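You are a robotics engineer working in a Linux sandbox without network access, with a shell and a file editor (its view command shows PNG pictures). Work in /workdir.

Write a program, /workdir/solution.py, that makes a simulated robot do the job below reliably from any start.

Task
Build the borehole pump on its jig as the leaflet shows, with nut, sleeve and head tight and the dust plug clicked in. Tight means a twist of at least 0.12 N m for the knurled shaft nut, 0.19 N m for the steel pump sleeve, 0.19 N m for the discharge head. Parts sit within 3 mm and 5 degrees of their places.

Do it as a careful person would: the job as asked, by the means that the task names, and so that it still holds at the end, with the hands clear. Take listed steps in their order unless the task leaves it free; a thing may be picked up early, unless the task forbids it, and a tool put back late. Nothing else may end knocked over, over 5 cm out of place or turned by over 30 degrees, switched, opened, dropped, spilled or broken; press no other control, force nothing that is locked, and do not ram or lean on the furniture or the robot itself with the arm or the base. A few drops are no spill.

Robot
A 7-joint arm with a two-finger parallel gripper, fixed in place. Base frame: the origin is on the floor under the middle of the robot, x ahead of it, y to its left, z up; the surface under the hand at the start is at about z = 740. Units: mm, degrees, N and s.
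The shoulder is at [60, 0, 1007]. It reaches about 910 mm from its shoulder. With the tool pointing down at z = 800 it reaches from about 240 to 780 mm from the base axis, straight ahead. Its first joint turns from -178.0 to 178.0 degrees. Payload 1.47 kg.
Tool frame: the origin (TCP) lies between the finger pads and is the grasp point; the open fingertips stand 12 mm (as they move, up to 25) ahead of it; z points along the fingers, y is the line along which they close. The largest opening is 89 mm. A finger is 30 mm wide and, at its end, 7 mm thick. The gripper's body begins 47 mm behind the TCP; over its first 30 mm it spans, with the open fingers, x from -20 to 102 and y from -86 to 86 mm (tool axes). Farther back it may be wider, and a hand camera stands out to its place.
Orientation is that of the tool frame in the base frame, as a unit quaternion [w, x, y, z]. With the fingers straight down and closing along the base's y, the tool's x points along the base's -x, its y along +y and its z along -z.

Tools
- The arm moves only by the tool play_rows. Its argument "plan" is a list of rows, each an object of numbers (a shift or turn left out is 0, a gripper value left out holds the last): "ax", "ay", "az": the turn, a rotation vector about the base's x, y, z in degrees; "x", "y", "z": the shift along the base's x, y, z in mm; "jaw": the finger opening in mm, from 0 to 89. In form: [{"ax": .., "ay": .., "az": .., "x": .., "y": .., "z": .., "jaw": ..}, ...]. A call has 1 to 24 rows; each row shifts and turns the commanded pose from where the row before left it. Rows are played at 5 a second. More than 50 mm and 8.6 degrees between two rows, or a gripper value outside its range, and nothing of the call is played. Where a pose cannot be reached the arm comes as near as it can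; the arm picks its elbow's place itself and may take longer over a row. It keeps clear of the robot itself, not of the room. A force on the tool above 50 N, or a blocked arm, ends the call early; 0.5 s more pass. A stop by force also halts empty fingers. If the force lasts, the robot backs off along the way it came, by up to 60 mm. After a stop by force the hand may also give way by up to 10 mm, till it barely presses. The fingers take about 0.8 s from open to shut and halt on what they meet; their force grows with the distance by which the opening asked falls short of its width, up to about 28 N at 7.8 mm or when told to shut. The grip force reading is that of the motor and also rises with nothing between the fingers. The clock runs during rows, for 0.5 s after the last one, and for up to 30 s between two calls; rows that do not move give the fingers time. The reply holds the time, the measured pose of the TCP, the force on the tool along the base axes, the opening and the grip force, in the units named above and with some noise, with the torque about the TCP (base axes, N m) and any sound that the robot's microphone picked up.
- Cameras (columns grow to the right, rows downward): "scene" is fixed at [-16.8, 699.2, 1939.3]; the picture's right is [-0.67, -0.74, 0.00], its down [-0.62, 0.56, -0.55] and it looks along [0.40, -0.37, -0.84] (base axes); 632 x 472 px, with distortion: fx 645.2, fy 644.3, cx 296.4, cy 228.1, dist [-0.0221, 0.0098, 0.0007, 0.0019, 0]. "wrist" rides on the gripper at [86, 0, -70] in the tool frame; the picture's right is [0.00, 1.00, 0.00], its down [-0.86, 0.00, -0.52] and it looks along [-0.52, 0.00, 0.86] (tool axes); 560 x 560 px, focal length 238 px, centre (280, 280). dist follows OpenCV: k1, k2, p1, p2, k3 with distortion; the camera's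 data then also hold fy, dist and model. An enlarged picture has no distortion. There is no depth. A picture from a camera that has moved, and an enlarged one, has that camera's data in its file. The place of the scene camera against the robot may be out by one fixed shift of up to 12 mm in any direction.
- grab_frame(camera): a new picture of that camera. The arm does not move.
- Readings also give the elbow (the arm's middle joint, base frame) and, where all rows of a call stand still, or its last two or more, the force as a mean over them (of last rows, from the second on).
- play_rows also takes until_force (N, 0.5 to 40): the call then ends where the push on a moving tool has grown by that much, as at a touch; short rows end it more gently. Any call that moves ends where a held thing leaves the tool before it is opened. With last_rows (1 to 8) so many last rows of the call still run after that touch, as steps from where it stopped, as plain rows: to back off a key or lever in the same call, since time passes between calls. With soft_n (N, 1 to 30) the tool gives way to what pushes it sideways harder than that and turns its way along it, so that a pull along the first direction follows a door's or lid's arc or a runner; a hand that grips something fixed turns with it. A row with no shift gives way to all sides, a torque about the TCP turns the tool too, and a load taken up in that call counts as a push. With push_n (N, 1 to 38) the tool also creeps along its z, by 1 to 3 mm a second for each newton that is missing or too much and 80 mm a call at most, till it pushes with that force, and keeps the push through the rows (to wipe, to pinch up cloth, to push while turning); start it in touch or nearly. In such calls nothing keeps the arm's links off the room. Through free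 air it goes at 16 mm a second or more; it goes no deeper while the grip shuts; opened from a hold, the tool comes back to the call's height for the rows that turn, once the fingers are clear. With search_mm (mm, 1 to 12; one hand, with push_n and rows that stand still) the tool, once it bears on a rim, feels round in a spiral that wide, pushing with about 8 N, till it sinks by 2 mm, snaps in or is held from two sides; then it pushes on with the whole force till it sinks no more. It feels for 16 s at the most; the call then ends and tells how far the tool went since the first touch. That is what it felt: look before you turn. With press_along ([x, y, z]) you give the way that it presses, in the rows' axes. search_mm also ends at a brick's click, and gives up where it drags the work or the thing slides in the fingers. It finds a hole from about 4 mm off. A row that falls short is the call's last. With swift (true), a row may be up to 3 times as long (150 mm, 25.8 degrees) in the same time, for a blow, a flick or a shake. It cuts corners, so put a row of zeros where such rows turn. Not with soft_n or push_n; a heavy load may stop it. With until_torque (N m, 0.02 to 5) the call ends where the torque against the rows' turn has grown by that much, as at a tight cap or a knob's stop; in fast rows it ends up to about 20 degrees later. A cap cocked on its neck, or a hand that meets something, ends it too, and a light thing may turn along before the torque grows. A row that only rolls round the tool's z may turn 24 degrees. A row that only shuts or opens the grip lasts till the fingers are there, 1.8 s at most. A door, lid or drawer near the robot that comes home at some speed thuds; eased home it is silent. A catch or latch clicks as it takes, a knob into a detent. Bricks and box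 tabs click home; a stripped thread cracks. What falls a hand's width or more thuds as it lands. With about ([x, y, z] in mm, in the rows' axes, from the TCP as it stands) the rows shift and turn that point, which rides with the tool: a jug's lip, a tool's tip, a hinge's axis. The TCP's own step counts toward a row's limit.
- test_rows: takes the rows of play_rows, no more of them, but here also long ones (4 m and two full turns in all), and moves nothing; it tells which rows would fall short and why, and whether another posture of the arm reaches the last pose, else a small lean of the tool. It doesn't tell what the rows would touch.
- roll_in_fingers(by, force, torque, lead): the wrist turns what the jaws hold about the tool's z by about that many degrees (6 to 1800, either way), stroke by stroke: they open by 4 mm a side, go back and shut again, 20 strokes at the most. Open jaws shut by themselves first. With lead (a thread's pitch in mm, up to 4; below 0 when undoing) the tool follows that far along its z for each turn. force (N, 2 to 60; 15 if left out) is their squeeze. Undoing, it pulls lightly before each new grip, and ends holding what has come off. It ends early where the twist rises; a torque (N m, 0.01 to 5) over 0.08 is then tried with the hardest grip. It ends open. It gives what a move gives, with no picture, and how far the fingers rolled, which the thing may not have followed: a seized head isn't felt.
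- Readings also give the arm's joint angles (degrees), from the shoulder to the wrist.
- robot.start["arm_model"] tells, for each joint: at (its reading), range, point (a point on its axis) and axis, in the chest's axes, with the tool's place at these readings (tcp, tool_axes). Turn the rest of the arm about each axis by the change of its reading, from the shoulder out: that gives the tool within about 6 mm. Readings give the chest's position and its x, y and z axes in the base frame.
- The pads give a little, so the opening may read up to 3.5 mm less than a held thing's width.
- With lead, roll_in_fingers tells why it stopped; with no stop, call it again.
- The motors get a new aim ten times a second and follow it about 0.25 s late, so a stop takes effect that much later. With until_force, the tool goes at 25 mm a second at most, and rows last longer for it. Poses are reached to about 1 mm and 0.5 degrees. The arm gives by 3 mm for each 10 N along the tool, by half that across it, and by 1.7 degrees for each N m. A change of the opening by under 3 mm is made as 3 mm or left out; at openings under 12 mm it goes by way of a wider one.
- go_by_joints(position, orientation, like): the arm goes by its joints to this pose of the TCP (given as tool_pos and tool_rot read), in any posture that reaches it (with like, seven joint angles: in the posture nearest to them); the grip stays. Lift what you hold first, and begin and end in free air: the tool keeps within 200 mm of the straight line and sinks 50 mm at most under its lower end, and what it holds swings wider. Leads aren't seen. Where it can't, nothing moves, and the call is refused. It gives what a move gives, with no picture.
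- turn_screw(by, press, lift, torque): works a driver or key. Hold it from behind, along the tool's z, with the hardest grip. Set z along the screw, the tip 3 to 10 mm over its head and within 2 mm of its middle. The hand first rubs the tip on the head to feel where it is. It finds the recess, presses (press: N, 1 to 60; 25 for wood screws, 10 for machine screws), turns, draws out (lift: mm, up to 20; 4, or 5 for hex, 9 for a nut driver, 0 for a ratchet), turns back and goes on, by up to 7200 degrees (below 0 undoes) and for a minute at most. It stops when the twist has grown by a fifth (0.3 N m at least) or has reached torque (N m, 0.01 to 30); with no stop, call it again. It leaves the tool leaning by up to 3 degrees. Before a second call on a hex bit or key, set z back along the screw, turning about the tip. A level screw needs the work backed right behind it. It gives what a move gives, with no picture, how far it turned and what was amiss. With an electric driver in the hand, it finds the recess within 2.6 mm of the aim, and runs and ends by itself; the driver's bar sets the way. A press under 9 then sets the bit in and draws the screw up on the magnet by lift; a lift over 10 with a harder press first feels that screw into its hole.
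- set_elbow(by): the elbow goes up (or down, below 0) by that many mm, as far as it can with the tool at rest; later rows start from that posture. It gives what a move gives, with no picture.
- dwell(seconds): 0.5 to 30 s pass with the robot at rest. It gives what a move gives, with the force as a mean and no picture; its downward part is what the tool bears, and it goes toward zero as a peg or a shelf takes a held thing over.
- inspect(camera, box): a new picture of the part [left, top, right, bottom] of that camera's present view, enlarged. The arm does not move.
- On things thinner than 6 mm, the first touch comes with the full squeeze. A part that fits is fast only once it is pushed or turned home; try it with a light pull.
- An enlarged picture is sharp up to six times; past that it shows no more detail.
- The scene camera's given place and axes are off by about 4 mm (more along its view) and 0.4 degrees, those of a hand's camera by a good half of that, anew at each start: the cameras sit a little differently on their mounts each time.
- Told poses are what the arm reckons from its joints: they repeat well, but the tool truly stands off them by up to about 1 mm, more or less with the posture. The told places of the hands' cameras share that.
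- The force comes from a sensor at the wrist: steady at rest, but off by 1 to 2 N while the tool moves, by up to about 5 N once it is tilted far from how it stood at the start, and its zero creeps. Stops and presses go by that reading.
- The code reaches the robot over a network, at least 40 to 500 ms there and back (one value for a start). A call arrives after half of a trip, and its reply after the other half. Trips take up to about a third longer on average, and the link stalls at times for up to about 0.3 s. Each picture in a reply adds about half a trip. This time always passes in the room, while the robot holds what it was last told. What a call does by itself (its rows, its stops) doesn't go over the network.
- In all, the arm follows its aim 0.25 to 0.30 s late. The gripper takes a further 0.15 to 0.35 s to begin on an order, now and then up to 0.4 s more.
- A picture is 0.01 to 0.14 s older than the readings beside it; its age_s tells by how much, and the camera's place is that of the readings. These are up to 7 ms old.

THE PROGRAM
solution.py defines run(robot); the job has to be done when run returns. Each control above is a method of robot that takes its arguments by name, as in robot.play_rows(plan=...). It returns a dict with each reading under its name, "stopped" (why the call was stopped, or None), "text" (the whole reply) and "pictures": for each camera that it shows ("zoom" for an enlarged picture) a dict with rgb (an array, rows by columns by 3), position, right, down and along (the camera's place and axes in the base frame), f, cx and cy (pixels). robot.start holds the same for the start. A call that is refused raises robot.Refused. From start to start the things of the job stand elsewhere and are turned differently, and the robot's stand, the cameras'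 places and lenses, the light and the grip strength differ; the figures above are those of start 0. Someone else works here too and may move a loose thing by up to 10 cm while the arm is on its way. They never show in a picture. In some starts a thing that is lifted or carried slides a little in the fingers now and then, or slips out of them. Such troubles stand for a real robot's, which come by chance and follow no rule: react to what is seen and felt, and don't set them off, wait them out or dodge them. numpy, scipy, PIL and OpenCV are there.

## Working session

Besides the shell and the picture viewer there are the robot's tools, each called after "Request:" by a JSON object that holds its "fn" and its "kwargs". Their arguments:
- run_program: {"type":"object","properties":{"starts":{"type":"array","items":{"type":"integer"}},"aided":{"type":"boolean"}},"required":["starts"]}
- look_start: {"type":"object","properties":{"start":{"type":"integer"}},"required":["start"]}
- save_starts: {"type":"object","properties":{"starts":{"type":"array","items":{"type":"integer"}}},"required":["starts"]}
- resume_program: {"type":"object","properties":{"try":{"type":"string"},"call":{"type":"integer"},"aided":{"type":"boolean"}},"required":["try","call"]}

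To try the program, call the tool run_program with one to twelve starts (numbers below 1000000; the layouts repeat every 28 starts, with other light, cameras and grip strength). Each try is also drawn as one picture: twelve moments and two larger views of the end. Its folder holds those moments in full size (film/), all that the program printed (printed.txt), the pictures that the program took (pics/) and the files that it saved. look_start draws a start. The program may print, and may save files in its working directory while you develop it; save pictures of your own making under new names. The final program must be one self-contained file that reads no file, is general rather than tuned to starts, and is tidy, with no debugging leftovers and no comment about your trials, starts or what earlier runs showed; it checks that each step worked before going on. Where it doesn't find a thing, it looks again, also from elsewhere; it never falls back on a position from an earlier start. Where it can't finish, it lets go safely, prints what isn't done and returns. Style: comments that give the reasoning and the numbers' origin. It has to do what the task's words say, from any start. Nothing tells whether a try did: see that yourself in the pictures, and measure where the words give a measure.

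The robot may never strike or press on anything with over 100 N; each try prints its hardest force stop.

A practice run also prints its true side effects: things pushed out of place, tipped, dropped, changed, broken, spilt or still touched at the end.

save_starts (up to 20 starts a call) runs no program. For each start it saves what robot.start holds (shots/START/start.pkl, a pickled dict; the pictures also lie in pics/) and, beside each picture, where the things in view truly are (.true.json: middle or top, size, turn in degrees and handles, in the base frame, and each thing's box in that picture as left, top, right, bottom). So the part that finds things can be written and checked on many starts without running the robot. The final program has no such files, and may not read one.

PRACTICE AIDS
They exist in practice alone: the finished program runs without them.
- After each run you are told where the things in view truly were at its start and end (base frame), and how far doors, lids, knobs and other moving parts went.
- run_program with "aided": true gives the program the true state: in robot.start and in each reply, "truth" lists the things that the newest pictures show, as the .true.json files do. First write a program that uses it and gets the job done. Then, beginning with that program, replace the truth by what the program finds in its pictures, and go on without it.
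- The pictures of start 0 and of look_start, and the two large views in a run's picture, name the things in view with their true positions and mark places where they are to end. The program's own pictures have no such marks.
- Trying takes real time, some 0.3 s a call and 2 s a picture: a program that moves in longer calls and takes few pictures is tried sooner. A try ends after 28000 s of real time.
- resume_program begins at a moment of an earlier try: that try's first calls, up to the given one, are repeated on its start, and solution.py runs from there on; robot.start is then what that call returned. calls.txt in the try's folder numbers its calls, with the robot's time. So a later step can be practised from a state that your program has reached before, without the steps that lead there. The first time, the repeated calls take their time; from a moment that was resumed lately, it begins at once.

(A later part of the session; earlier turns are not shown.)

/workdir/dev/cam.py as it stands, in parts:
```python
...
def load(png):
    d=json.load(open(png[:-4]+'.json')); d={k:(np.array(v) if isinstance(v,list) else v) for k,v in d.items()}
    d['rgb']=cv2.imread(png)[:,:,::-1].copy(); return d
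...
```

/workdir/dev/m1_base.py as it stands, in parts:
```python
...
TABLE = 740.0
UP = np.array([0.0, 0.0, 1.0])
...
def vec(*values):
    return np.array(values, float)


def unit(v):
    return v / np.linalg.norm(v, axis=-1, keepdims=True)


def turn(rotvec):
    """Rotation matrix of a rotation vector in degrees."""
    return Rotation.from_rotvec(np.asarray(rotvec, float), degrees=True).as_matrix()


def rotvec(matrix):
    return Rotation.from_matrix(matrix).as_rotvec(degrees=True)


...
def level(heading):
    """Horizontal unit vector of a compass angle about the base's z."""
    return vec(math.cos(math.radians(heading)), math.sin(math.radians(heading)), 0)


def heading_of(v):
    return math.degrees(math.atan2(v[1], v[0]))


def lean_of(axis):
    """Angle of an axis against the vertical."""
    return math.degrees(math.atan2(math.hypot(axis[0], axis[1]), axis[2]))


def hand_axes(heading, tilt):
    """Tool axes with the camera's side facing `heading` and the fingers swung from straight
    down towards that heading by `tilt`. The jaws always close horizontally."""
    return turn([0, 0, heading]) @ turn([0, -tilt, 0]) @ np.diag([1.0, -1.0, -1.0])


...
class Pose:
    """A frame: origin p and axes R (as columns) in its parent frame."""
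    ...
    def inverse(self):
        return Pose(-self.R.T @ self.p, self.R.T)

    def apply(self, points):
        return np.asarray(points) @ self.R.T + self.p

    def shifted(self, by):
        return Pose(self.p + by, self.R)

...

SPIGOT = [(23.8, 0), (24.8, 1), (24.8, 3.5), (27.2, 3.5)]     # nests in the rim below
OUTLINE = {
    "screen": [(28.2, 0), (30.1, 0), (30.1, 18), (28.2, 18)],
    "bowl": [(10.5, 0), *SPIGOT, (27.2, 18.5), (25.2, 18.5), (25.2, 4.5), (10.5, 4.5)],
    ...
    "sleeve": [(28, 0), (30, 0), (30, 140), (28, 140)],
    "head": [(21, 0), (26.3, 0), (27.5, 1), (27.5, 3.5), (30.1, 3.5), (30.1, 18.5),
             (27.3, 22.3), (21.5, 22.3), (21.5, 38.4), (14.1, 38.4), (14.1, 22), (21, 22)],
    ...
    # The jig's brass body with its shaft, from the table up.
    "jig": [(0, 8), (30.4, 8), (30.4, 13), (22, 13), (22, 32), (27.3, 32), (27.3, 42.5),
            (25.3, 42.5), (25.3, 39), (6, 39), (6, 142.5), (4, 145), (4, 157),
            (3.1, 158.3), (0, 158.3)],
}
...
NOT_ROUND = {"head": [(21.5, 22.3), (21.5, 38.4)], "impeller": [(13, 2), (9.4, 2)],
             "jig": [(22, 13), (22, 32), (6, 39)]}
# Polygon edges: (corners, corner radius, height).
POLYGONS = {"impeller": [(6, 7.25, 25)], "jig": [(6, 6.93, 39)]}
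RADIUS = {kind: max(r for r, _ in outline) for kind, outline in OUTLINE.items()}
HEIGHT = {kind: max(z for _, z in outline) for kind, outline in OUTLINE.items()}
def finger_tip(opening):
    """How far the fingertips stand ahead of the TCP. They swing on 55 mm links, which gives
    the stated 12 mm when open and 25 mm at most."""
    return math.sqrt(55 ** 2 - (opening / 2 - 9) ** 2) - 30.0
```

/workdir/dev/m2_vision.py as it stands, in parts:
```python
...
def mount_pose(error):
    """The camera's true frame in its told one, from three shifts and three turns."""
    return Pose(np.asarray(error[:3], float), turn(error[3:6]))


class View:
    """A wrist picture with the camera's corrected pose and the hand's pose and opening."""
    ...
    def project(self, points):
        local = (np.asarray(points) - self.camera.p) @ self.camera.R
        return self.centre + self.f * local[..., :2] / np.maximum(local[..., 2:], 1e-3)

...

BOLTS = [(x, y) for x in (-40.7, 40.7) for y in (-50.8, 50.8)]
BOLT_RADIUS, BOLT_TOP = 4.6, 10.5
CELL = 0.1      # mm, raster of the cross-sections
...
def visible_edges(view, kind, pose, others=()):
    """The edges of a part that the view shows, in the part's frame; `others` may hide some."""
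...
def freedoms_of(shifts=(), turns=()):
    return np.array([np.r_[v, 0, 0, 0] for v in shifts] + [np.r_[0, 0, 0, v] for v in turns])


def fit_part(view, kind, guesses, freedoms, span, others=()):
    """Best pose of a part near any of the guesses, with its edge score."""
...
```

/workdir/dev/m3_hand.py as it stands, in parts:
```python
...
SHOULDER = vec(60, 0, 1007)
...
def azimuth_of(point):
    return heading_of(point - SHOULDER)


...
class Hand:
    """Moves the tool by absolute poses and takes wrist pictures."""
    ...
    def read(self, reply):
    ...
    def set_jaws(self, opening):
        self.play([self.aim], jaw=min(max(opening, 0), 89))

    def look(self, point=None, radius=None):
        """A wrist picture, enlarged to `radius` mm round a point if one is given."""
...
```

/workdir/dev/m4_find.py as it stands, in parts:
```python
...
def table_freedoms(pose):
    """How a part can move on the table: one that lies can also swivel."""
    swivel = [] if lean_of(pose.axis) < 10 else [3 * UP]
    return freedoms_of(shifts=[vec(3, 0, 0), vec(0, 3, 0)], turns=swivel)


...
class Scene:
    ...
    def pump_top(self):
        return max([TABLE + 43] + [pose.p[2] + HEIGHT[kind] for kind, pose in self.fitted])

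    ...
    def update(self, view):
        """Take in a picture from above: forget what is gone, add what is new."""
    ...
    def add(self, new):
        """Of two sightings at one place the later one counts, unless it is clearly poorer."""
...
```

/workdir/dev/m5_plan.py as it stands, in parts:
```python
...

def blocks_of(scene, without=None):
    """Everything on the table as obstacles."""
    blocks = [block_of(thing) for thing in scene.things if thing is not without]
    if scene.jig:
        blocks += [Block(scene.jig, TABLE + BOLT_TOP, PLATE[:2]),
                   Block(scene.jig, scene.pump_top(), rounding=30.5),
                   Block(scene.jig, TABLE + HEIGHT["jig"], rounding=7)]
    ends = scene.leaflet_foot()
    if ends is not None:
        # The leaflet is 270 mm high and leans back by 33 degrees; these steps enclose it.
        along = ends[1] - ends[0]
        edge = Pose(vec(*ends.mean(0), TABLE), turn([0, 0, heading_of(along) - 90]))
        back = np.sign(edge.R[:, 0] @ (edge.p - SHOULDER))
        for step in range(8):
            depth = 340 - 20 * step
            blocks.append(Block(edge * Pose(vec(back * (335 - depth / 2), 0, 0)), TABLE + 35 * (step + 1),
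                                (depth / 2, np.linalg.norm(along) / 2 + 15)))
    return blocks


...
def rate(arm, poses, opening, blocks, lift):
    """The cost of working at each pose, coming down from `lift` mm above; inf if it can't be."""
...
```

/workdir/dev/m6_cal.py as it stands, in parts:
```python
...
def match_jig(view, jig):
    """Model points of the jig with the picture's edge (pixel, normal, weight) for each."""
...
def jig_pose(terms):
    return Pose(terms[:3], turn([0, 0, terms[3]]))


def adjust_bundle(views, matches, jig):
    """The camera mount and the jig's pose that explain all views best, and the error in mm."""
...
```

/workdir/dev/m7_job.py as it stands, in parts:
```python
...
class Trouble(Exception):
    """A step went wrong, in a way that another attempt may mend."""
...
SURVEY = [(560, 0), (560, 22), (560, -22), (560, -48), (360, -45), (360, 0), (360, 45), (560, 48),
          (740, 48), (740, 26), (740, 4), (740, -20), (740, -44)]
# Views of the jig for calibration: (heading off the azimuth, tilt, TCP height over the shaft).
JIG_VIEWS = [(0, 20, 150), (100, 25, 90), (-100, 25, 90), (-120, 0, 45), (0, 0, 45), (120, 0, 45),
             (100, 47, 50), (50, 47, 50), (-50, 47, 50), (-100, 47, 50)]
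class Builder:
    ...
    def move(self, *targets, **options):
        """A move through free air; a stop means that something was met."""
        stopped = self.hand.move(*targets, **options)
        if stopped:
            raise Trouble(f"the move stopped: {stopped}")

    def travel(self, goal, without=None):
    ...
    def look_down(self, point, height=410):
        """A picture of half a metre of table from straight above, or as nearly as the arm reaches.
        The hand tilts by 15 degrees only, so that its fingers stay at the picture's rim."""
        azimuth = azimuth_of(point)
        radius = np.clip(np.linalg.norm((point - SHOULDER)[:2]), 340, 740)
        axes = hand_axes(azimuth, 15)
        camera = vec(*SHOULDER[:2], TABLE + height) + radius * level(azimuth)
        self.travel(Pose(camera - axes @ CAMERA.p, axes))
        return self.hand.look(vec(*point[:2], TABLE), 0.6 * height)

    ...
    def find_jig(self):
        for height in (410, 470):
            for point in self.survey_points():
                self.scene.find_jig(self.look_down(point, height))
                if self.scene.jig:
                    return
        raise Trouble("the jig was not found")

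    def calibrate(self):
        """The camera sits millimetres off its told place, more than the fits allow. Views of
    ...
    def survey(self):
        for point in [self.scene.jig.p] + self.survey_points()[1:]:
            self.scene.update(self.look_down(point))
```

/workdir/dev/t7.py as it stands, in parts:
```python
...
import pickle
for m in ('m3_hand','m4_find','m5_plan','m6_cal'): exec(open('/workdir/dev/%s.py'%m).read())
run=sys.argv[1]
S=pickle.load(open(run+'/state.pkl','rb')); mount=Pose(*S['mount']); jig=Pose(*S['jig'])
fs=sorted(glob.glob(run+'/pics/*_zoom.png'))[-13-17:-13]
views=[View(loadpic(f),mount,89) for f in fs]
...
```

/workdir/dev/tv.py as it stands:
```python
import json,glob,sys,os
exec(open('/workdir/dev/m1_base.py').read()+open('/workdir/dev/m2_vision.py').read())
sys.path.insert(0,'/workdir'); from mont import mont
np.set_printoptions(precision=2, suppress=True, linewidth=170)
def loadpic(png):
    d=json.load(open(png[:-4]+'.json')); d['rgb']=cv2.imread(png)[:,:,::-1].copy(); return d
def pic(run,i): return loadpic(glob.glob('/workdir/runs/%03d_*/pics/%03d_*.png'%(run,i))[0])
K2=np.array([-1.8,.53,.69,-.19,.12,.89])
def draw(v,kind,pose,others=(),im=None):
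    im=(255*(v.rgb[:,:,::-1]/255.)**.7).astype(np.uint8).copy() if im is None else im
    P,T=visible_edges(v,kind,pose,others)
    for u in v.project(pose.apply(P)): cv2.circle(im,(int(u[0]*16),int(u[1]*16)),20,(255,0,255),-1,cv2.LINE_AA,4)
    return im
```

```bash
cd /workdir/dev && cat > t8.py <<'EOF'
from tv import *
import pickle
for m in ('m3_hand','m4_find','m5_plan','m6_cal'): exec(open('/workdir/dev/%s.py'%m).read())
out=[]
for run in ('013_start34','014_start2','014_start28','014_start31','014_start37'):
    run='../runs/'+run
    S=pickle.load(open(run+'/state.pkl','rb')); mount=Pose(*S['mount']); jig=Pose(*S['jig'])
    fs=sorted(glob.glob(run+'/pics/*_zoom.png'))[-13-17:-13]
    views=[View(loadpic(f),mount,89) for f in fs]
    matches=[match_jig(v,jig) for v in views]
    allp=np.concatenate([m[0] for m in matches])
    def key(P):
        r=np.hypot(P[:,0],P[:,1]); r=np.where(r>50,60,r); r=np.where((abs(P[:,2]-39)<.01)&(r<7)&(abs(r-6)>.001),7,r)
        return [(round(a,1),round(b,1)) for a,b in zip(r,P[:,2])]
    keys=sorted(set(key(allp))); idx=[np.array([keys.index(k) for k in key(m[0])]) for m in matches]
    n=len(keys)
    def mis(t):
        mount, pose = mount_pose(t[:6]), jig_pose(np.r_[t[6:8],jig.p[2],t[8]])
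        dr,dz=t[9:9+n],t[9+n:]
        for view,i,(points, pixels, normals, weight) in zip(views,idx, matches):
            view.camera = view.told * mount
            P=points+unit(points*(1,1,0))*dr[i][:,None]+np.outer(dz[i],UP)
            world = pose.apply(P)
            size = np.linalg.norm(world - view.camera.p, axis=1) / view.f
            yield np.sum((view.project(world) - pixels) * normals, 1) * size, weight / (weight.sum() + 20)
    def res(t): return np.concatenate([m*np.sqrt(12*s)/.3 for m,s in mis(t)]+[t[:3]/10,t[3:6]/2,t[9:]/5])
    r=least_squares(res,np.r_[np.zeros(6),jig.p[:2],0,np.zeros(2*n)]); t=r.x
    print(run,'mount',t[:6],'was',mount.p,'jig',t[6:9],jig.p,r.cost)
    out.append(np.array(keys)+np.c_[t[9:9+n],t[9+n:]+jig.p[2]-740]) if len(out)==0 or len(keys)==len(out[0]) else print('n',keys)
    if len(out)==1: K=keys
out=np.array(out)
for i,k in enumerate(K): print(k,out[:,i,0],out[:,i,1])
EOF
python3 t8.py
```

```text
../runs/013_start34 mount [-0.83 -2.03 -8.01  0.09 -0.12  0.1 ] was [-0.84 -2.37 -8.35] jig [594.7  -49.85   0.11] [594.71 -49.85 737.87] 27.761010487404974
../runs/014_start2 mount [-1.24  0.64  2.7  -0.1   0.04  0.27] was [-1.26  0.05  1.91] jig [594.9  -49.33  -0.15] [594.9  -49.33 737.34] 46.01103691180708
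../runs/014_start28 mount [ 2.09  0.27 -0.37 -0.08  0.05  0.06] was [ 2.13 -0.35 -1.47] jig [594.56  49.64   0.01] [594.56  49.65 736.91] 27.390331323465983
../runs/014_start31 mount [ 2.13 -2.84 -0.84 -0.09  0.    0.27] was [ 2.18 -3.78 -2.6 ] jig [595.8  148.68  -0.33] [595.81 148.69 737.97] 38.46928488597557
../runs/014_start37 mount [ 0.13  0.45 -0.94 -0.27 -0.04 -0.01] was [ 0.14 -0.06 -2.01] jig [ 594.62 -151.3    -0.03] [ 594.63 -151.29  737.49] 41.21192706775711
(np.float64(3.1), np.float64(158.3)) [3.09 3.07 3.07 3.05 3.08] [156.6  156.45 156.01 157.3  156.39]
(np.float64(4.0), np.float64(145.0)) [3.96 3.94 3.97 3.95 3.99] [143.51 143.29 143.03 144.54 143.53]
(np.float64(4.0), np.float64(157.0)) [3.95 3.95 3.94 3.93 3.96] [155.15 154.95 154.56 155.91 154.97]
(np.float64(6.0), np.float64(142.5)) [5.99 5.96 5.97 5.93 5.99] [140.87 140.71 140.33 141.72 140.75]
(np.float64(7.0), np.float64(39.0)) [6.95 6.92 6.94 6.9  6.96] [37.32 37.45 37.53 39.69 38.22]
(np.float64(25.3), np.float64(39.0)) [25.2  25.08 25.02 24.86 25.02] [37.27 37.53 37.45 39.56 38.05]
(np.float64(25.3), np.float64(42.5)) [25.19 25.08 25.01 24.85 25.02] [41.28 41.49 41.57 43.66 42.19]
(np.float64(27.3), np.float64(32.0)) [27.24 27.09 27.06 26.9  27.06] [30.08 30.01 30.32 32.47 30.73]
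(np.float64(27.3), np.float64(42.5)) [27.13 27.   26.94 26.78 26.95] [40.96 41.19 41.08 43.18 41.69]
(np.float64(30.4), np.float64(8.0)) [30.31 30.17 30.08 29.88 30.04] [6.57 6.99 6.89 8.86 7.09]
(np.float64(30.4), np.float64(13.0)) [30.35 30.22 30.12 29.93 30.12] [10.71 11.02 11.   13.28 11.59]
(np.float64(60.0), np.float64(10.5)) [59.88 59.62 59.44 59.03 59.47] [ 8.59  8.77  9.05 11.32  9.59]
```

```bash
cd /workdir/dev && python3 - <<'EOF'
import re
s=open('m1_base.py').read()
s=s.replace('''    "jig": [(0, 8), (30.4, 8), (30.4, 13), (22, 13), (22, 32), (27.3, 32), (27.3, 42.5),
            (25.3, 42.5), (25.3, 39), (6, 39), (6, 142.5), (4, 145), (4, 157),
            (3.1, 158.3), (0, 158.3)],''','''    "jig": [(0, 8), (30.1, 8), (30.1, 12), (22, 12), (22, 31), (27, 31), (27, 42), (25, 42),
            (25, 38.5), (6, 38.5), (6, 141.4), (4, 144), (4, 155.6), (3.1, 157), (0, 157)],''')
s=s.replace('"jig": [(22, 13), (22, 32), (6, 39)]','"jig": [(22, 12), (22, 31), (6, 38.5)]').replace('(6, 6.93, 39)','(6, 6.93, 38.5)')
s=s.replace('27.2','27').replace('25.2','25').replace('(23.8, 0), (24.8, 1), (24.8, 3.5)','(23.7, 0), (24.7, 1), (24.7, 3.5)').replace('[(28.2, 0), (30.1, 0), (30.1, 18), (28.2, 18)]','[(28, 0), (30, 0), (30, 18), (28, 18)]').replace('(30.1, 3.5), (30.1, 18.5)','(30, 3.5), (30, 18.5)')
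open('m1_base.py','w').write(s)
s=open('m2_vision.py').read()
s=s.replace('(-40.7, 40.7) for y in (-50.8, 50.8)','(-40.2, 40.2) for y in (-50.2, 50.2)').replace('4.6, 10.5','4.6, 10')
open('m2_vision.py','w').write(s)
s=open('m5_plan.py').read()
s=s.replace('''def blocks_of(scene, without=None):
    """Everything on the table as obstacles."""''','''def blocks_of(scene, without=None, fitting=False):
    """Everything on the table as obstacles; `fitting` lets the fingers work on the pump."""''')
s=s.replace('rounding=30.5),','rounding=30.5, fitting=fitting),').replace('rounding=7)]','rounding=7, fitting=fitting)]')
open('m5_plan.py','w').write(s)
s=open('m7_job.py').read()
s=s.replace('''(740, 48), (740, 26), (740, 4), (740, -20), (740, -44)]''','''(800, 48), (800, 28), (800, 8), (800, -10), (800, -28), (800, -46)]''')
s=s.replace('''        radius = np.clip(np.linalg.norm((point - SHOULDER)[:2]), 340, 740)''','''        radius = np.clip(np.linalg.norm((point - SHOULDER)[:2]), 340, 750)''')
open('m7_job.py','w').write(s)
EOF
cat > m8_pick.py <<'EOF'
    # Taking hold

    def best_place(self, kind, held, target, fitting, spins=range(0, 360, 10)):
        """The cheapest way to hold a part at a target, which it may be spun about: (cost, pose)."""
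        poses = [Pose(target.p, target.R @ turn([0, 0, spin])) for spin in spins]
        lift = max(self.entry_height() - target.p[2], 30) if fitting else 40
        cost = rate(self.arm, [pose * held.inverse() for pose in poses], GRIPS[kind][0] + RELEASE,
                    blocks_of(self.scene, fitting=fitting), lift)
        return cost.min(), poses[cost.argmin()]

    def entry_height(self):
        return max(self.scene.pump_top(), TABLE + HEIGHT["jig"]) + 8

    def best_grip(self, thing, tilt_costs):
        """The cheapest grip on a standing part, given what each tilt costs later: (cost, tool)."""
        options = [(extra, Pose(thing.pose.p) * grip_on(thing.kind, heading, tilt))
                   for tilt, extra in tilt_costs.items() if np.isfinite(extra)
                   for heading in range(0, 360, 10)]
        if not options:
            return np.inf, None
        extras, tools = zip(*options)
        cost = extras + rate(self.arm, list(tools), GRIPS[thing.kind][0] + APPROACH,
                             blocks_of(self.scene, thing), HOVER)
        return cost.min(), tools[cost.argmin()]

    def sight(self, thing, span):
        """Look at a thing from where the hand is and bring its place up to date."""
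        view = self.hand.look(thing.middle, math.hypot(RADIUS[thing.kind], HEIGHT[thing.kind] / 2) + 12)
        pose, score = fit_part(view, thing.kind, [thing.pose], table_freedoms(thing.pose), span)
        dbg(view, thing.kind, pose, 'sight', score, pose.p - thing.pose.p)  # DBG
        if score < SEEN:
            raise Trouble(f"the {thing.kind} is not where it was")
        shift = pose.p - thing.pose.p
        thing.pose = pose
        return shift

    def pick(self, thing, tool):
        kind, width = thing.kind, GRIPS[thing.kind][0]
        self.hand.set_jaws(width + APPROACH)
        self.travel(tool.shifted(HOVER * UP))
        tool = tool.shifted(self.sight(thing, 8))
        self.move(tool.shifted(HOVER * UP))
        self.move(tool, stride=5, until_force=5)
        self.sight(thing, 4)
        self.hand.set_jaws(0)
        print('  grip', self.hand.opening, self.hand.reply['grasp_force'], self.hand.force, self.hand.pose.p - tool.p)  # DBG
        held = self.hand.pose.inverse() * thing.pose
        self.held = kind, held.shifted(-held.apply(HEIGHT[kind] / 2 * UP) * (0, 1, 0))
        self.scene.things.remove(thing)
        self.move(self.hand.aim.shifted(HOVER * UP))

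    def measure_held(self):
        """Where the part sits in the fingers: it can slide along the pads and pivot between them."""
        kind, held = self.held
        tool = self.hand.pose
        pose = tool * held
        view = self.hand.look(pose.apply(HEIGHT[kind] / 2 * UP), math.hypot(RADIUS[kind], HEIGHT[kind] / 2) + 8)
        x, y, z = tool.R.T
        freedoms = freedoms_of(shifts=[2 * x, 0.7 * y, 2 * z], turns=[2 * y, 0.3 * x, 0.3 * z])
        fitted, score = fit_part(view, kind, [pose], freedoms, 5)
        dbg(view, kind, fitted, 'held', score, fitted.p - pose.p, rotvec(fitted.R @ pose.R.T))  # DBG
        self.held = kind, tool.inverse() * fitted

    def insert(self, target, spins):
        kind, held = self.held
        cost, target = self.best_place(kind, held, target, True, spins)
        above = Pose(vec(*target.p[:2], self.entry_height()), target.R)
        self.travel(above * held.inverse())
        self.move(above * held.inverse())
        self.measure_held()
        grip = self.held[1].inverse()
        self.move(above * grip)
        print('  hover', (self.hand.pose * self.held[1]).p - above.p, self.hand.force)  # DBG
        stopped = self.hand.move(target.shifted(7 * UP) * grip, stride=5, until_force=5)
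        print('  down', bool(stopped), (self.hand.pose * self.held[1]).p - target.p, self.hand.force)  # DBG
        if not stopped:
            stopped = self.hand.move(target.shifted(-4 * UP) * grip, stride=1.5, until_force=5)
            print('  seat', bool(stopped), (self.hand.pose * self.held[1]).p - target.p, self.hand.force)  # DBG
        return target

    def release(self, rise):
        self.hand.set_jaws(GRIPS[self.held[0]][0] + RELEASE)
        self.held = None
        self.move(self.hand.aim.shifted(rise * UP))


EOF
cat > m6b_grip.py <<'EOF'
# --------------------------------------------------------------------------------------
# Grips
# --------------------------------------------------------------------------------------

# Width between the jaws, and how high over the part's foot the fingers' lowest corner stays:
# above the spigot, the flange or the vanes, so that it clears whatever the part nests in.
GRIPS = {"screen": (60, 6), "bowl": (54, 7), "impeller": (19, 13), "diffuser": (54, 5),
         "nut": (22, 3), "seat": (54, 8), "poppet": (12, 13.5), "sleeve": (60, 112),
         "head": (60, 6), "plug": (34, 8)}
APPROACH, RELEASE = 10, 8       # mm that the jaws open beyond the part's width
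HOVER = 45                      # mm over a grip, enough to clear the tallest small part
SEEN = 0.2


def grip_on(kind, heading, tilt):
    """The tool's pose for gripping a part that stands at the origin. A tilted hand holds it
    with the pads' lower corner, so that the fingers stay off the table."""
    width, low = GRIPS[kind]
    axes, tip = hand_axes(heading, tilt), finger_tip(width)
    anchor = axes @ vec(-np.clip(tilt / 3, -9, 9), 0, tip - 6)
    corner = axes @ vec(-15 * np.sign(tilt), 0, tip)
    return Pose(vec(-anchor[0], -anchor[1], low - corner[2]), axes)


EOF
cat > dbg.py <<'EOF'
import pickle,time,collections
np.set_printoptions(precision=2, suppress=True, linewidth=170)
NDBG=[0]
def dbg(v,kind,pose,tag,*a,others=()):
    NDBG[0]+=1
    im=(255*(v.rgb[:,:,::-1]/255.)**.7).astype(np.uint8).copy()
    P,T=visible_edges(v,kind,pose,others)
    if len(P):
      for u in v.project(pose.apply(P)): cv2.circle(im,(int(u[0]*16),int(u[1]*16)),20,(255,0,255),-1,cv2.LINE_AA,4)
    cv2.putText(im,'%d %s %s'%(NDBG[0],kind,tag),(5,25),0,.9,(0,255,255),2)
    cv2.imwrite('d%03d.jpg'%NDBG[0],im)
    print('  #%d'%NDBG[0],kind,tag,*[round(x,2) if isinstance(x,float) else x for x in a])
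EOF
cat > p5.py <<'EOF'
def run(robot):
    b=Builder(robot); b.find_jig(); b.calibrate(); b.survey(); sc=b.scene; h=b.hand
    print(collections.Counter(th.kind for th in sc.things))
    steps=[('screen',12)]+[(k,z+25*i) for i in range(4) for k,z in (('bowl',38.5),('impeller',42.5),('diffuser',53.5))]
    for kind,z in steps[:7]:
        target=Pose(vec(*sc.jig.p[:2],TABLE+z),sc.jig.R)
        costs={t:b.best_place(kind,grip_on(kind,0,t).inverse(),target,True)[0]+((t-47)/30)**2 for t in (0,20,35,42,47,53,58,62)}
        print(kind,h.reply['t'],np.array(list(costs.values())))
        th=min([t for t in sc.things if t.kind==kind],key=lambda t:b.best_grip(t,costs)[0])
        sc.update(b.look_down(th.middle))
        th=min([t for t in sc.things if t.kind==kind],key=lambda t:np.linalg.norm(t.middle-th.middle))
        c,tool=b.best_grip(th,costs); print('  pick',th.pose.p,c,lean_of(-tool.axis),heading_of(tool.R[:,0]))
        b.pick(th,tool)
        target=b.insert(target,range(0,360,60 if kind=='impeller' else 10))
        b.release(15)
        v=h.look(target.p+HEIGHT[kind]*UP,45)
        p,s=fit_part(v,kind,[target,target.shifted(3.5*UP)],freedoms_of(shifts=np.eye(3)*2,turns=np.eye(3)[:2]*2),3)
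        dbg(v,kind,p,'placed',s,p.p-target.p,lean_of(p.axis))
        sc.fitted.append((kind,target))
        b.move(h.aim.shifted((b.entry_height()-target.p[2])*UP))
EOF
cat > mk.sh <<'EOF'
#!/bin/bash
cd /workdir/dev; cat m1_base.py m2_vision.py m3_hand.py m4_find.py m5_plan.py m6_cal.py m6b_grip.py m7_job.py m8_pick.py "$@" > ../solution.py
EOF
./mk.sh dbg.py p5.py; cat ../mont.py
```

```text
import sys, cv2, numpy as np
def mont(files, out, cols=3, scale=1.0):
    ims=[cv2.imread(f) if isinstance(f,str) else f for f in files]
    ims=[cv2.resize(i,None,fx=scale,fy=scale,interpolation=cv2.INTER_AREA if scale<1 else cv2.INTER_CUBIC) for i in ims]
    h=max(i.shape[0] for i in ims); w=max(i.shape[1] for i in ims)
    rows=(len(ims)+cols-1)//cols
    M=np.zeros((rows*h,cols*w,3),np.uint8)
    for k,i in enumerate(ims):
        M[k//cols*h:k//cols*h+i.shape[0],k%cols*w:k%cols*w+i.shape[1]]=i
    cv2.imwrite(out,M)
if __name__=='__main__':
    mont(sys.argv[4:],sys.argv[1],int(sys.argv[2]),float(sys.argv[3]))
```

Request:
{"fn": "run_program", "kwargs": {"starts": [28]}}

```text
start 28: the program ran to its end; ended at 327 s after 238 calls; force stops 0; side effects: none; picture: runs/016_start28/film.png
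truly, at the start (base frame, mm): suction screen middle [641.0, -86.0, 749.0], turned 12.0 degrees; stage bowl middle [539.0, 143.0, 749.0], turned 110.0 degrees; stage impeller middle [651.0, 136.0, 752.0], turned 145.0 degrees; stage diffuser middle [536.0, 293.0, 747.0], turned -172.0 degrees; stage bowl middle [679.0, 2.0, 749.0], turned 63.0 degrees; stage impeller middle [397.0, 104.0, 752.0], turned 120.0 degrees; stage diffuser middle [508.0, -16.0, 747.0], turned 105.0 degrees; stage bowl middle [741.0, 195.0, 749.0], turned 15.0 degrees; stage impeller middle [615.0, 410.0, 752.0], turned 96.0 degrees; stage diffuser middle [628.0, 321.0, 747.0], turned -120.0 degrees; stage bowl middle [338.0, 415.0, 749.0], turned -48.0 degrees; stage impeller middle [473.0, 456.0, 752.0], turned 129.0 degrees; stage diffuser middle [724.0, 461.0, 747.0], turned 170.0 degrees; valve seat middle [456.0, -270.0, 755.0], turned -155.0 degrees; valve poppet middle [751.0, 51.0, 752.0], turned 150.0 degrees; knurled shaft nut middle [674.0, -247.0, 746.0], turned -115.0 degrees
truly, at the end (base frame, mm): suction screen middle [595.0, 51.0, 763.0], turned 42.0 degrees; stage bowl middle [595.0, 50.0, 814.0], turned -71.0 degrees; stage impeller middle [651.0, 136.0, 752.0], turned 145.0 degrees; stage diffuser middle [595.0, 50.0, 802.0], turned -13.0 degrees; stage bowl middle [679.0, 2.0, 749.0], turned 63.0 degrees; stage diffuser middle [508.0, -16.0, 747.0], turned 105.0 degrees; stage bowl middle [741.0, 195.0, 749.0], turned 15.0 degrees; stage impeller middle [615.0, 410.0, 752.0], turned 96.0 degrees; stage diffuser middle [595.0, 50.0, 827.0], turned 50.0 degrees; stage bowl middle [595.0, 50.0, 789.0], turned 91.0 degrees; stage impeller middle [595.0, 50.0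, 823.0], turned 90.0 degrees; valve seat middle [456.0, -270.0, 755.0], turned -155.0 degrees; valve poppet middle [751.0, 51.0, 752.0], turned 150.0 degrees; knurled shaft nut middle [674.0, -247.0, 746.0], turned -115.0 degrees; steel pump sleeve middle [886.0, -122.0, 770.0], turned -51.0 degrees; discharge head middle [412.0, -88.0, 759.0], turned -42.0 degrees
 sight 0.64 [-0.74  0.09  0.  ]
  #10 impeller sight 0.6 [0.07 0.34 0.  ]
  grip 18.4 27.9 [ 0.3 -0.4  0.1] [0.16 0.43 0.12]
  #11 impeller held 0.6 [-0.74  0.16  1.24] [-0.33 -0.06 -0.5 ]
  hover [0.14 0.14 0.27] [ 0.  -0.4 -0.4]
  down False [-0.09 -0.21  6.68] [ 0.1 -0.4 -0.6]
  seat True [0.01 0.09 3.88] [ 0.1 -0.2  0.4]
  #12 impeller placed 0.43 [ 0.24 -0.36  2.9 ] 0.56
diffuser 177.1 [  inf   inf   inf 12.    5.32  3.26  3.39  3.79]
  pick [536.21 292.49 740.  ] 6.0548590699907425 53.0 -59.999999999999986
  #13 diffuser sight 0.53 [-0.51  0.68  0.  ]
  #14 diffuser sight 0.47 [ 0.23 -0.16  0.  ]
  grip 54.1 27.8 [ 0.3 -0.2 -0.2] [ 0.17 -0.02  0.5 ]
  #15 diffuser held 0.63 [-0.59 -0.72  0.84] [0.68 0.16 0.  ]
  hover [-0.37 -0.21 -0.56] [-0.1  0.1 -0.4]
  down False [-0.53 -0.17  7.15] [-0.2  0.  -0.3]
  seat True [-0.04  0.15  2.35] [-0.1  0.1  0.6]
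  #16 diffuser placed 0.57 [-0.19  0.29  2.67] 1.48
bowl 216.5 [  inf   inf   inf 11.96  5.28  3.22  3.02  3.2 ]
  pick [538.38 142.34 740.  ] 5.954231925911285 53.0 -80.00000000000003
  #17 bowl sight 0.6 [-0.7   0.15  0.  ]
  #18 bowl sight 0.53 [0.19 0.09 0.  ]
  grip 54.1 27.3 [ 0.3 -0.4 -0.2] [-0.31 -0.41 -0.2 ]
  #19 bowl held 0.52 [-0.61 -0.16  0.93] [-0.96 -0.23  0.  ]
  hover [-0.47 -0.05  0.08] [-0.4  0.  -0.4]
  down False [-0.15 -0.01  7.18] [-0.1 -0.2  0. ]
  seat True [ 0.17 -0.5   2.46] [-0.3 -0.2 -0.1]
  #20 bowl placed 0.57 [ 0.05 -0.14  2.26] 0.77
impeller 254.8 [  inf   inf 12.82 10.72  8.2   5.84  4.71  4.28]
  pick [472.67 455.63 740.  ] 7.550767439117343 62.0 -30.00000000000003
  #21 impeller sight 0.65 [-0.04 -0.16  0.  ]
  #22 impeller sight 0.61 [ 0.04 -0.26  0.  ]
  grip 18.9 27.7 [ 0.2 -0.5  0.3] [0.14 0.05 0.02]
  #23 impeller held 0.59 [-0.55 -0.57  0.59] [-0.09 -0.05 -0.03]
  hover [0.21 0.45 0.38] [ 0.1 -0.6 -0.5]
  down False [ 0.21 -0.25  7.08] [ 0.2 -0.4 -0.5]
  seat True [ 0.31 -0.15  3.48] [-0.1 -0.3  0.3]
  #24 impeller placed 0.43 [ 0.25 -0.01  2.92] 0.52
diffuser 289.5 [ inf  inf 8.85 6.44 4.29 3.11 3.31 3.71]
  pick [627.99 320.22 740.  ] 6.0312598030782185 53.0 100.0
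  #25 diffuser sight 0.53 [-0.79  0.2   0.  ]
  #26 diffuser sight 0.42 [0.24 0.11 0.  ]
  grip 53.6 27.8 [-0.5 -0.6 -0.1] [-0.07 -0.59 -0.2 ]
  #27 diffuser held 0.61 [-0.55 -0.97  0.95] [-0.93 -0.06  0.  ]
  hover [ 0.32 -0.37 -0.26] [-0.1 -0.5 -0.7]
  down False [-0.12 -0.32  6.96] [-0.1 -0.8 -0.4]
  seat True [ 0.02 -0.37  2.64] [-0.1 -0.6  0.3]
  #28 diffuser placed 0.6 [ 0.24 -0.49  2.28] 1.16
```

```bash
cd /workdir/runs/016_start28 && head -24 printed.txt; python3 ../../mont.py /tmp/a.png 4 .7 d003.jpg d004.jpg d007.jpg d008.jpg d011.jpg d012.jpg d015.jpg d028.jpg; head -c 600 ../../shots/0/pics/*wrist.true.json; tail -3 calls.txt
```

```text
cal [ 2.3   0.12 -0.53] [-0.1   0.01  0.11] [594.51  49.61 739.2 ] -0.026426806579996628 [0.2  0.36 0.14 0.22 0.13 0.34 0.19 0.19 0.15 0.24 0.15 0.19 0.13 0.25 0.22 0.12 0.2 ]
Counter({'bowl': 4, 'diffuser': 4, 'impeller': 4, 'seat': 1, 'head': 1, 'sleeve': 1, 'poppet': 1, 'screen': 1, 'nut': 1, 'plug': 1})
screen 69.2 [  inf   inf   inf   inf   inf   inf 11.91  6.88]
  pick [640.69 -86.96 740.  ] 11.069695386299998 62.0 70.0
  #1 screen sight 0.51 [-0.52  0.19  0.  ]
  #2 screen sight 0.41 [0.28 0.09 0.  ]
  grip 60.0 28.0 [-0.1  0.1  0.3] [-0.03  0.11 -0.32]
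  #3 screen held 0.65 [-0.59 -0.3   1.61] [0.03 0.05 0.  ]
  hover [-0.12 -0.16  0.35] [-0.2  0.2  0. ]
  down False [-0.02  0.24  6.95] [-0.3  0.2  0.2]
  seat True [-0.23  0.42  3.64] [0.  0.2 0.5]
  #4 screen placed 0.46 [ 0.07 -0.1   2.56] 1.14
bowl 102.8 [  inf   inf   inf 12.04  5.36  4.4   3.36  3.3 ]
  pick [337.41 414.95 740.  ] 6.384302650125532 58.00000000000002 -40.00000000000002
  #5 bowl sight 0.57 [-0.27 -0.48  0.  ]
  #6 bowl sight 0.48 [ 0.11 -0.09  0.  ]
  grip 54.1 27.5 [ 0.3 -0.2 -0.1] [-0.01 -0.02  0.64]
  #7 bowl held 0.55 [-0.43 -0.89  1.39] [-0.86 -0.12 -0.  ]
  hover [-0.22  0.27  0.3 ] [-0.2  0.2  0. ]
  down False [-0.24  0.08  7.17] [-0.1  0.1  0. ]
  seat True [-0.19 -0.08  2.88] [-0.2  0.4  0.3]
  #8 bowl placed 0.51 [ 0.11 -0.42  2.63] 0.62
impeller 142.9 [  inf   inf   inf 10.79  8.28  5.91  4.79  4.36]
  pick [397.28 103.5  740.  ] 7.547945374447483 61.999999999999986 -109.99999999999999
{"time_s": 0.0, "things": [{"name": "suction screen", "centre": [641.0, -86.0, 749.0], "size": [60.0, 60.0, 18.0], "yaw": 12.0, "tilt": 0, "foot_top_z": [740.0, 758.0], "box": [109, 260, 143, 289]}, {"name": "stage bowl", "centre": [539.0, 143.0, 749.0], "size": [54.0, 54.0, 19.0], "yaw": 110.0, "tilt": 0, "foot_top_z": [740.0, 759.0], "box": [213, 213, 243, 243]}, {"name": "stage impeller", "centre": [651.0, 136.0, 752.0], "size": [44.0, 44.0, 25.0], "yaw": 145.0, "tilt": 0, "foot_top_z": [740.0, 765.0], "box": [221, 268, 242, 287]}, {"name": "stage diffuser", "centre": [536.0, 293.0, 747.0],235 325.8 s play_rows
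236 325.9 s inspect
237 327.2 s play_rows
```

View /tmp/a.png

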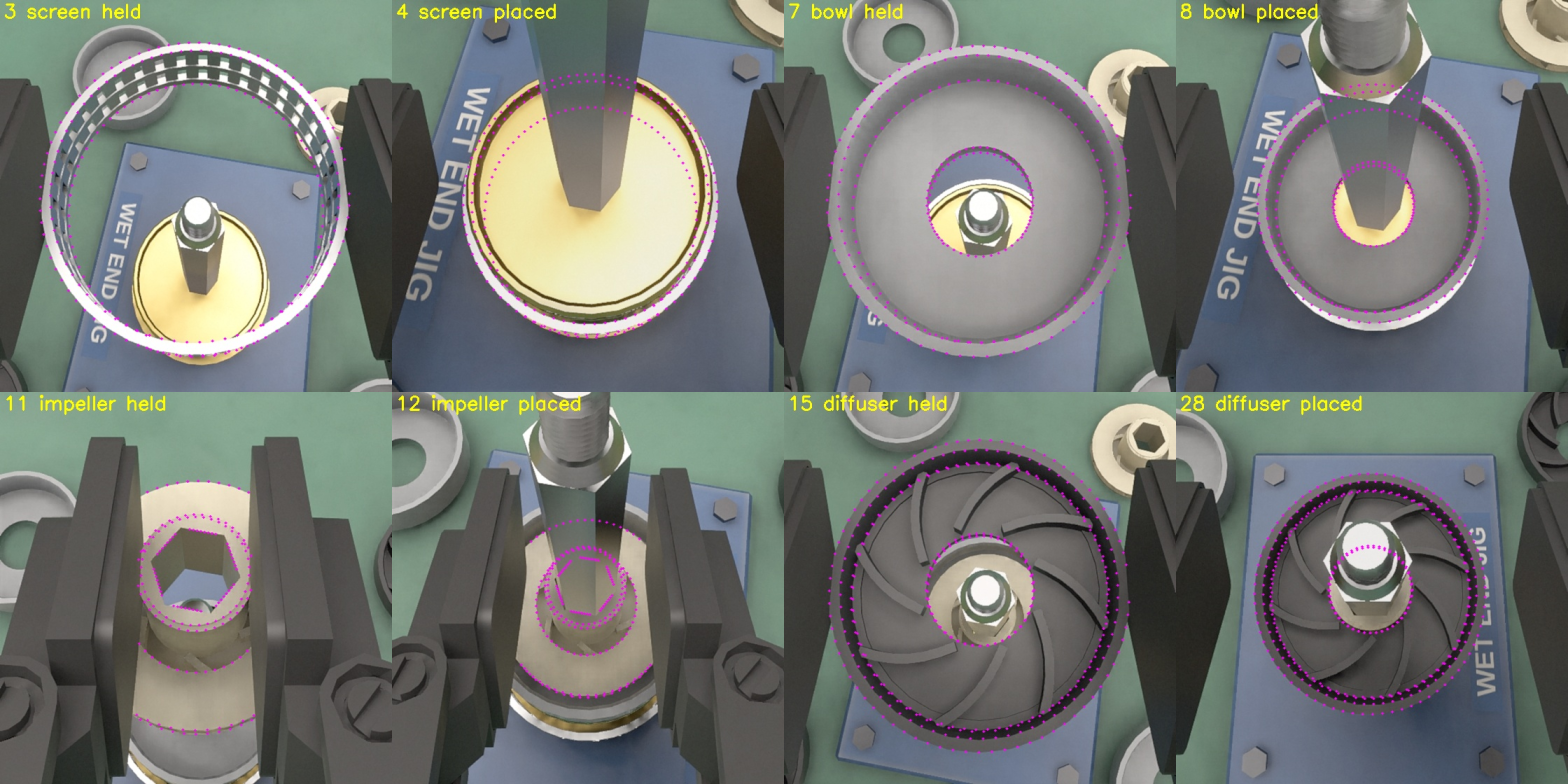

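```bash
cd /workdir && python3 - <<'EOF'
import json,glob
S={}
for f in glob.glob('shots/*/pics/*.true.json'):
    d=json.load(open(f)); 
    for t in d['things']: S.setdefault(t['name'],set()).add((tuple(t['size']),tuple(t['foot_top_z']),tuple(k for k in t if k not in('name','centre','size','yaw','tilt','foot_top_z','box'))))
print(d.keys())
for k,v in S.items(): print(k,v)
EOF
python3 -c "
import cv2
im=cv2.imread('/workdir/runs/016_start28/film.png'); print(im.shape)
h=im.shape[0]; cv2.imwrite('/tmp/a.png',im[int(h*.58):])"
```

```text
dict_keys(['time_s', 'things'])
suction screen {((60.0, 60.0, 18.0), (740.0, 758.0), ())}
stage bowl {((54.0, 54.0, 19.0), (740.0, 759.0), ())}
stage impeller {((44.0, 44.0, 25.0), (740.0, 765.0), ())}
stage diffuser {((54.0, 54.0, 14.0), (740.0, 754.0), ())}
valve seat {((54.0, 54.0, 29.0), (740.0, 769.0), ())}
valve poppet {((28.0, 28.0, 24.0), (740.0, 764.0), ())}
knurled shaft nut {((22.0, 22.0, 12.0), (740.0, 752.0), ())}
(1000, 1280, 3)
```

View /tmp/a.png

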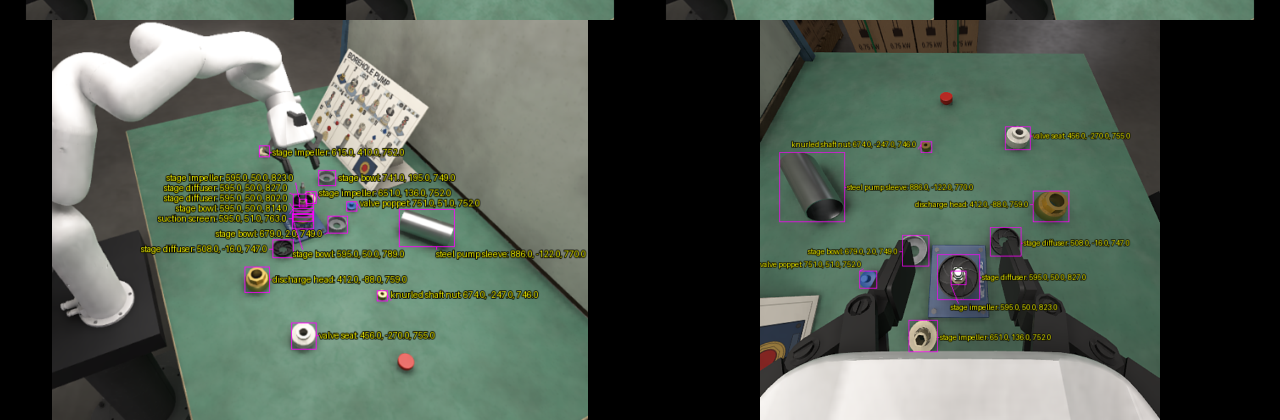

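```bash
cd /workdir/dev && cat > p6.py <<'EOF'
def run(robot):
    h=Hand(robot); h.mount=mount_pose([2.3,.12,-.53,-.1,.01,.11]); J=vec(594.51,49.61,740)
    for t in robot.start.get('truth',[]) if isinstance(robot.start.get('truth'),list) else robot.start.get('truth',{}).get('things',[]): 
        if abs(t['centre'][0]-595)<5: print(t)
    h.move(h.aim.shifted(80*UP))
    R=hand_axes(0,75)
    h.move(Pose(J+vec(-110,0,250),R)); h.set_jaws(89); h.move(Pose(J+vec(-110,0,75),R))
    v=h.look(J+45*UP,55); dbg(v,'jig',Pose(J),'side')
    im=(255*(v.rgb[:,:,::-1]/255.)**.7).astype(np.uint8).copy()
    for z in range(0,100,5):
      for r in (27,):
        u=v.project(J+vec(-r,0,z)); cv2.line(im,(int(u[0])-4,int(round(u[1]))),(int(u[0])+4,int(round(u[1]))),(0,0,255)); cv2.putText(im,str(z),(int(u[0])+8,int(u[1])+4),0,.4,(0,0,255))
    for z in range(0,40,2):
        u=v.project(J+level(200)*30+z*UP); cv2.line(im,(int(u[0])-4,int(round(u[1]))),(int(u[0])+4,int(round(u[1]))),(255,0,0)); 
        if z%10==0: cv2.putText(im,str(z),(int(u[0])+8,int(u[1])+4),0,.4,(255,0,0))
    cv2.imwrite('side.png',cv2.resize(im,None,fx=1.6,fy=1.6,interpolation=cv2.INTER_CUBIC))
    for t in h.reply.get('truth',[]):
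        if abs(t['centre'][0]-595)<5: print(t)
EOF
./mk.sh dbg.py p6.py
```

```text
(no output)
```

Request:
{"fn": "resume_program", "kwargs": {"try": "016_start28", "call": 237}}

```text
start 28: the program ran to its end; ended at 333 s after 5 calls; force stops 0; side effects: none; picture: runs/017_start28/film.png
truly, at the start (base frame, mm): suction screen middle [641.0, -86.0, 749.0], turned 12.0 degrees; stage bowl middle [539.0, 143.0, 749.0], turned 110.0 degrees; stage impeller middle [651.0, 136.0, 752.0], turned 145.0 degrees; stage diffuser middle [536.0, 293.0, 747.0], turned -172.0 degrees; stage bowl middle [679.0, 2.0, 749.0], turned 63.0 degrees; stage impeller middle [397.0, 104.0, 752.0], turned 120.0 degrees; stage diffuser middle [508.0, -16.0, 747.0], turned 105.0 degrees; stage bowl middle [741.0, 195.0, 749.0], turned 15.0 degrees; stage impeller middle [615.0, 410.0, 752.0], turned 96.0 degrees; stage diffuser middle [628.0, 321.0, 747.0], turned -120.0 degrees; stage bowl middle [338.0, 415.0, 749.0], turned -48.0 degrees; stage impeller middle [473.0, 456.0, 752.0], turned 129.0 degrees; stage diffuser middle [724.0, 461.0, 747.0], turned 170.0 degrees; valve seat middle [456.0, -270.0, 755.0], turned -155.0 degrees; valve poppet middle [751.0, 51.0, 752.0], turned 150.0 degrees; knurled shaft nut middle [674.0, -247.0, 746.0], turned -115.0 degrees
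truly, at the end (base frame, mm): suction screen middle [595.0, 51.0, 763.0], turned 42.0 degrees; stage bowl middle [595.0, 50.0, 814.0], turned -70.0 degrees; stage impeller middle [651.0, 136.0, 752.0], turned 145.0 degrees; stage diffuser middle [596.0, 50.0, 802.0], turned -13.0 degrees; stage bowl middle [679.0, 2.0, 749.0], turned 63.0 degrees; stage diffuser middle [508.0, -16.0, 747.0], turned 105.0 degrees; stage bowl middle [741.0, 195.0, 749.0], turned 15.0 degrees; stage impeller middle [615.0, 410.0, 752.0], turned 96.0 degrees; stage diffuser middle [595.0, 50.0, 827.0], turned 50.0 degrees; stage bowl middle [595.0, 50.0, 789.0], turned 91.0 degrees; stage impeller middle [595.0, 50.0, 823.0], turned 90.0 degrees; stage diffuser middle [724.0, 461.0, 747.0], turned 170.0 degrees; valve seat middle [456.0, -270.0, 755.0], turned -155.0 degrees; valve poppet middle [751.0, 51.0, 752.0], turned 150.0 degrees; knurled shaft nut middle [674.0, -247.0, 746.0], turned -115.0 degrees; steel pump sleeve middle [886.0, -122.0, 770.0], turned -51.0 degrees
  #1 jig side
```

View /workdir/runs/017_start28/side.png

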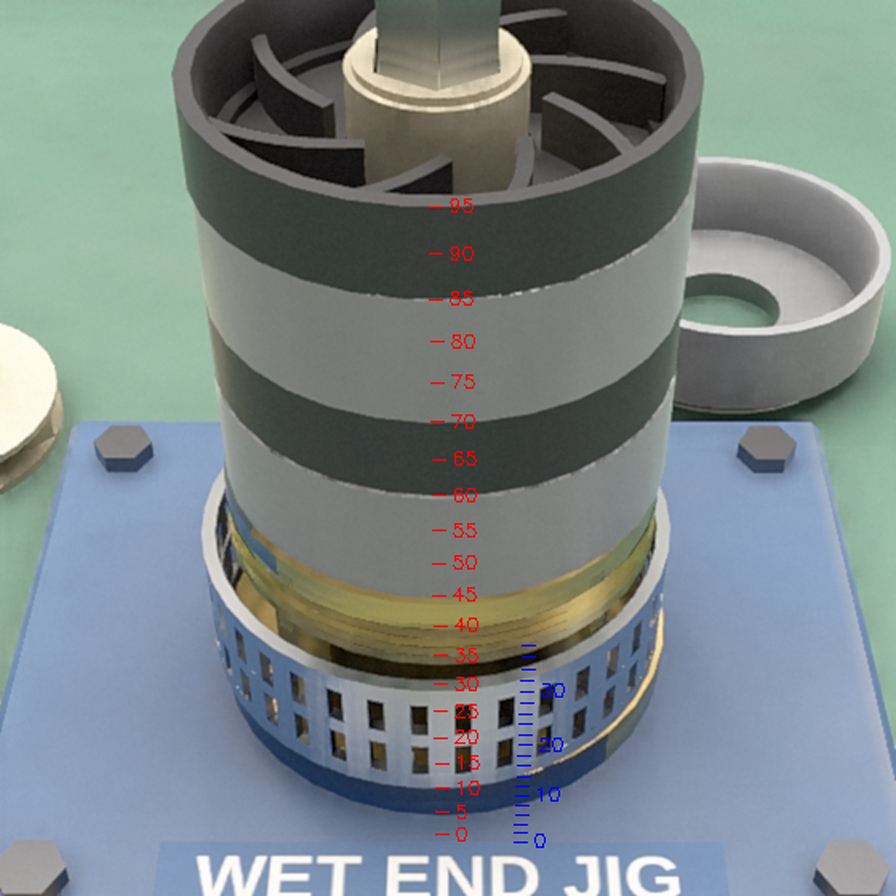

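```bash
cd /workdir/dev && cat > p6.py <<'EOF'
def run(robot):
    b=Builder(robot); b.find_jig(); h=b.hand
    views=[[],[]]
    for heading, tilt, height in JIG_VIEWS+[(0,70,-40),(90,70,-40),(-90,70,-40)]:
        jig = b.scene.jig
        tip = jig.p + HEIGHT["jig"] * UP
        back=-level(azimuth_of(tip) + heading)*(100 if height<0 else 0)
        b.travel(Pose(tip + height * UP+back, hand_axes(azimuth_of(tip) + heading, tilt)))
        for k in (0,1):
            for point, radius in ((jig.p + 20 * UP, 75), (tip - 8 * UP, 20))[:1 if height > 60 else 2]:
                views[k].append(h.look(point, radius))
            if k==0: p=views[0][-1].told.p; h.read(robot.dwell(seconds=1))
        print(views[1][-1].told.p-p,end=' ')
    for V in (views[0][:17],views[1][:17],views[1]):
        mount,jig=Pose(np.zeros(3)),b.scene.jig
        for it in range(3):
            for v in V: v.camera=v.told*mount
            mount,jig,err=adjust_bundle(V,[match_jig(v,jig) for v in V],jig)
        print('\n',mount.p,rotvec(mount.R),jig.p,err)
    for i in (-2,-4,5,7): dbg(V[i],'jig',jig,'')
    pickle.dump(([(v.rgb,v.told.p,v.told.R,v.f,v.centre) for v in V],mount.p,mount.R,jig.p,jig.R),open('views.pkl','wb'))
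EOF
./mk.sh dbg.py p6.py
```

```text
(no output)
```

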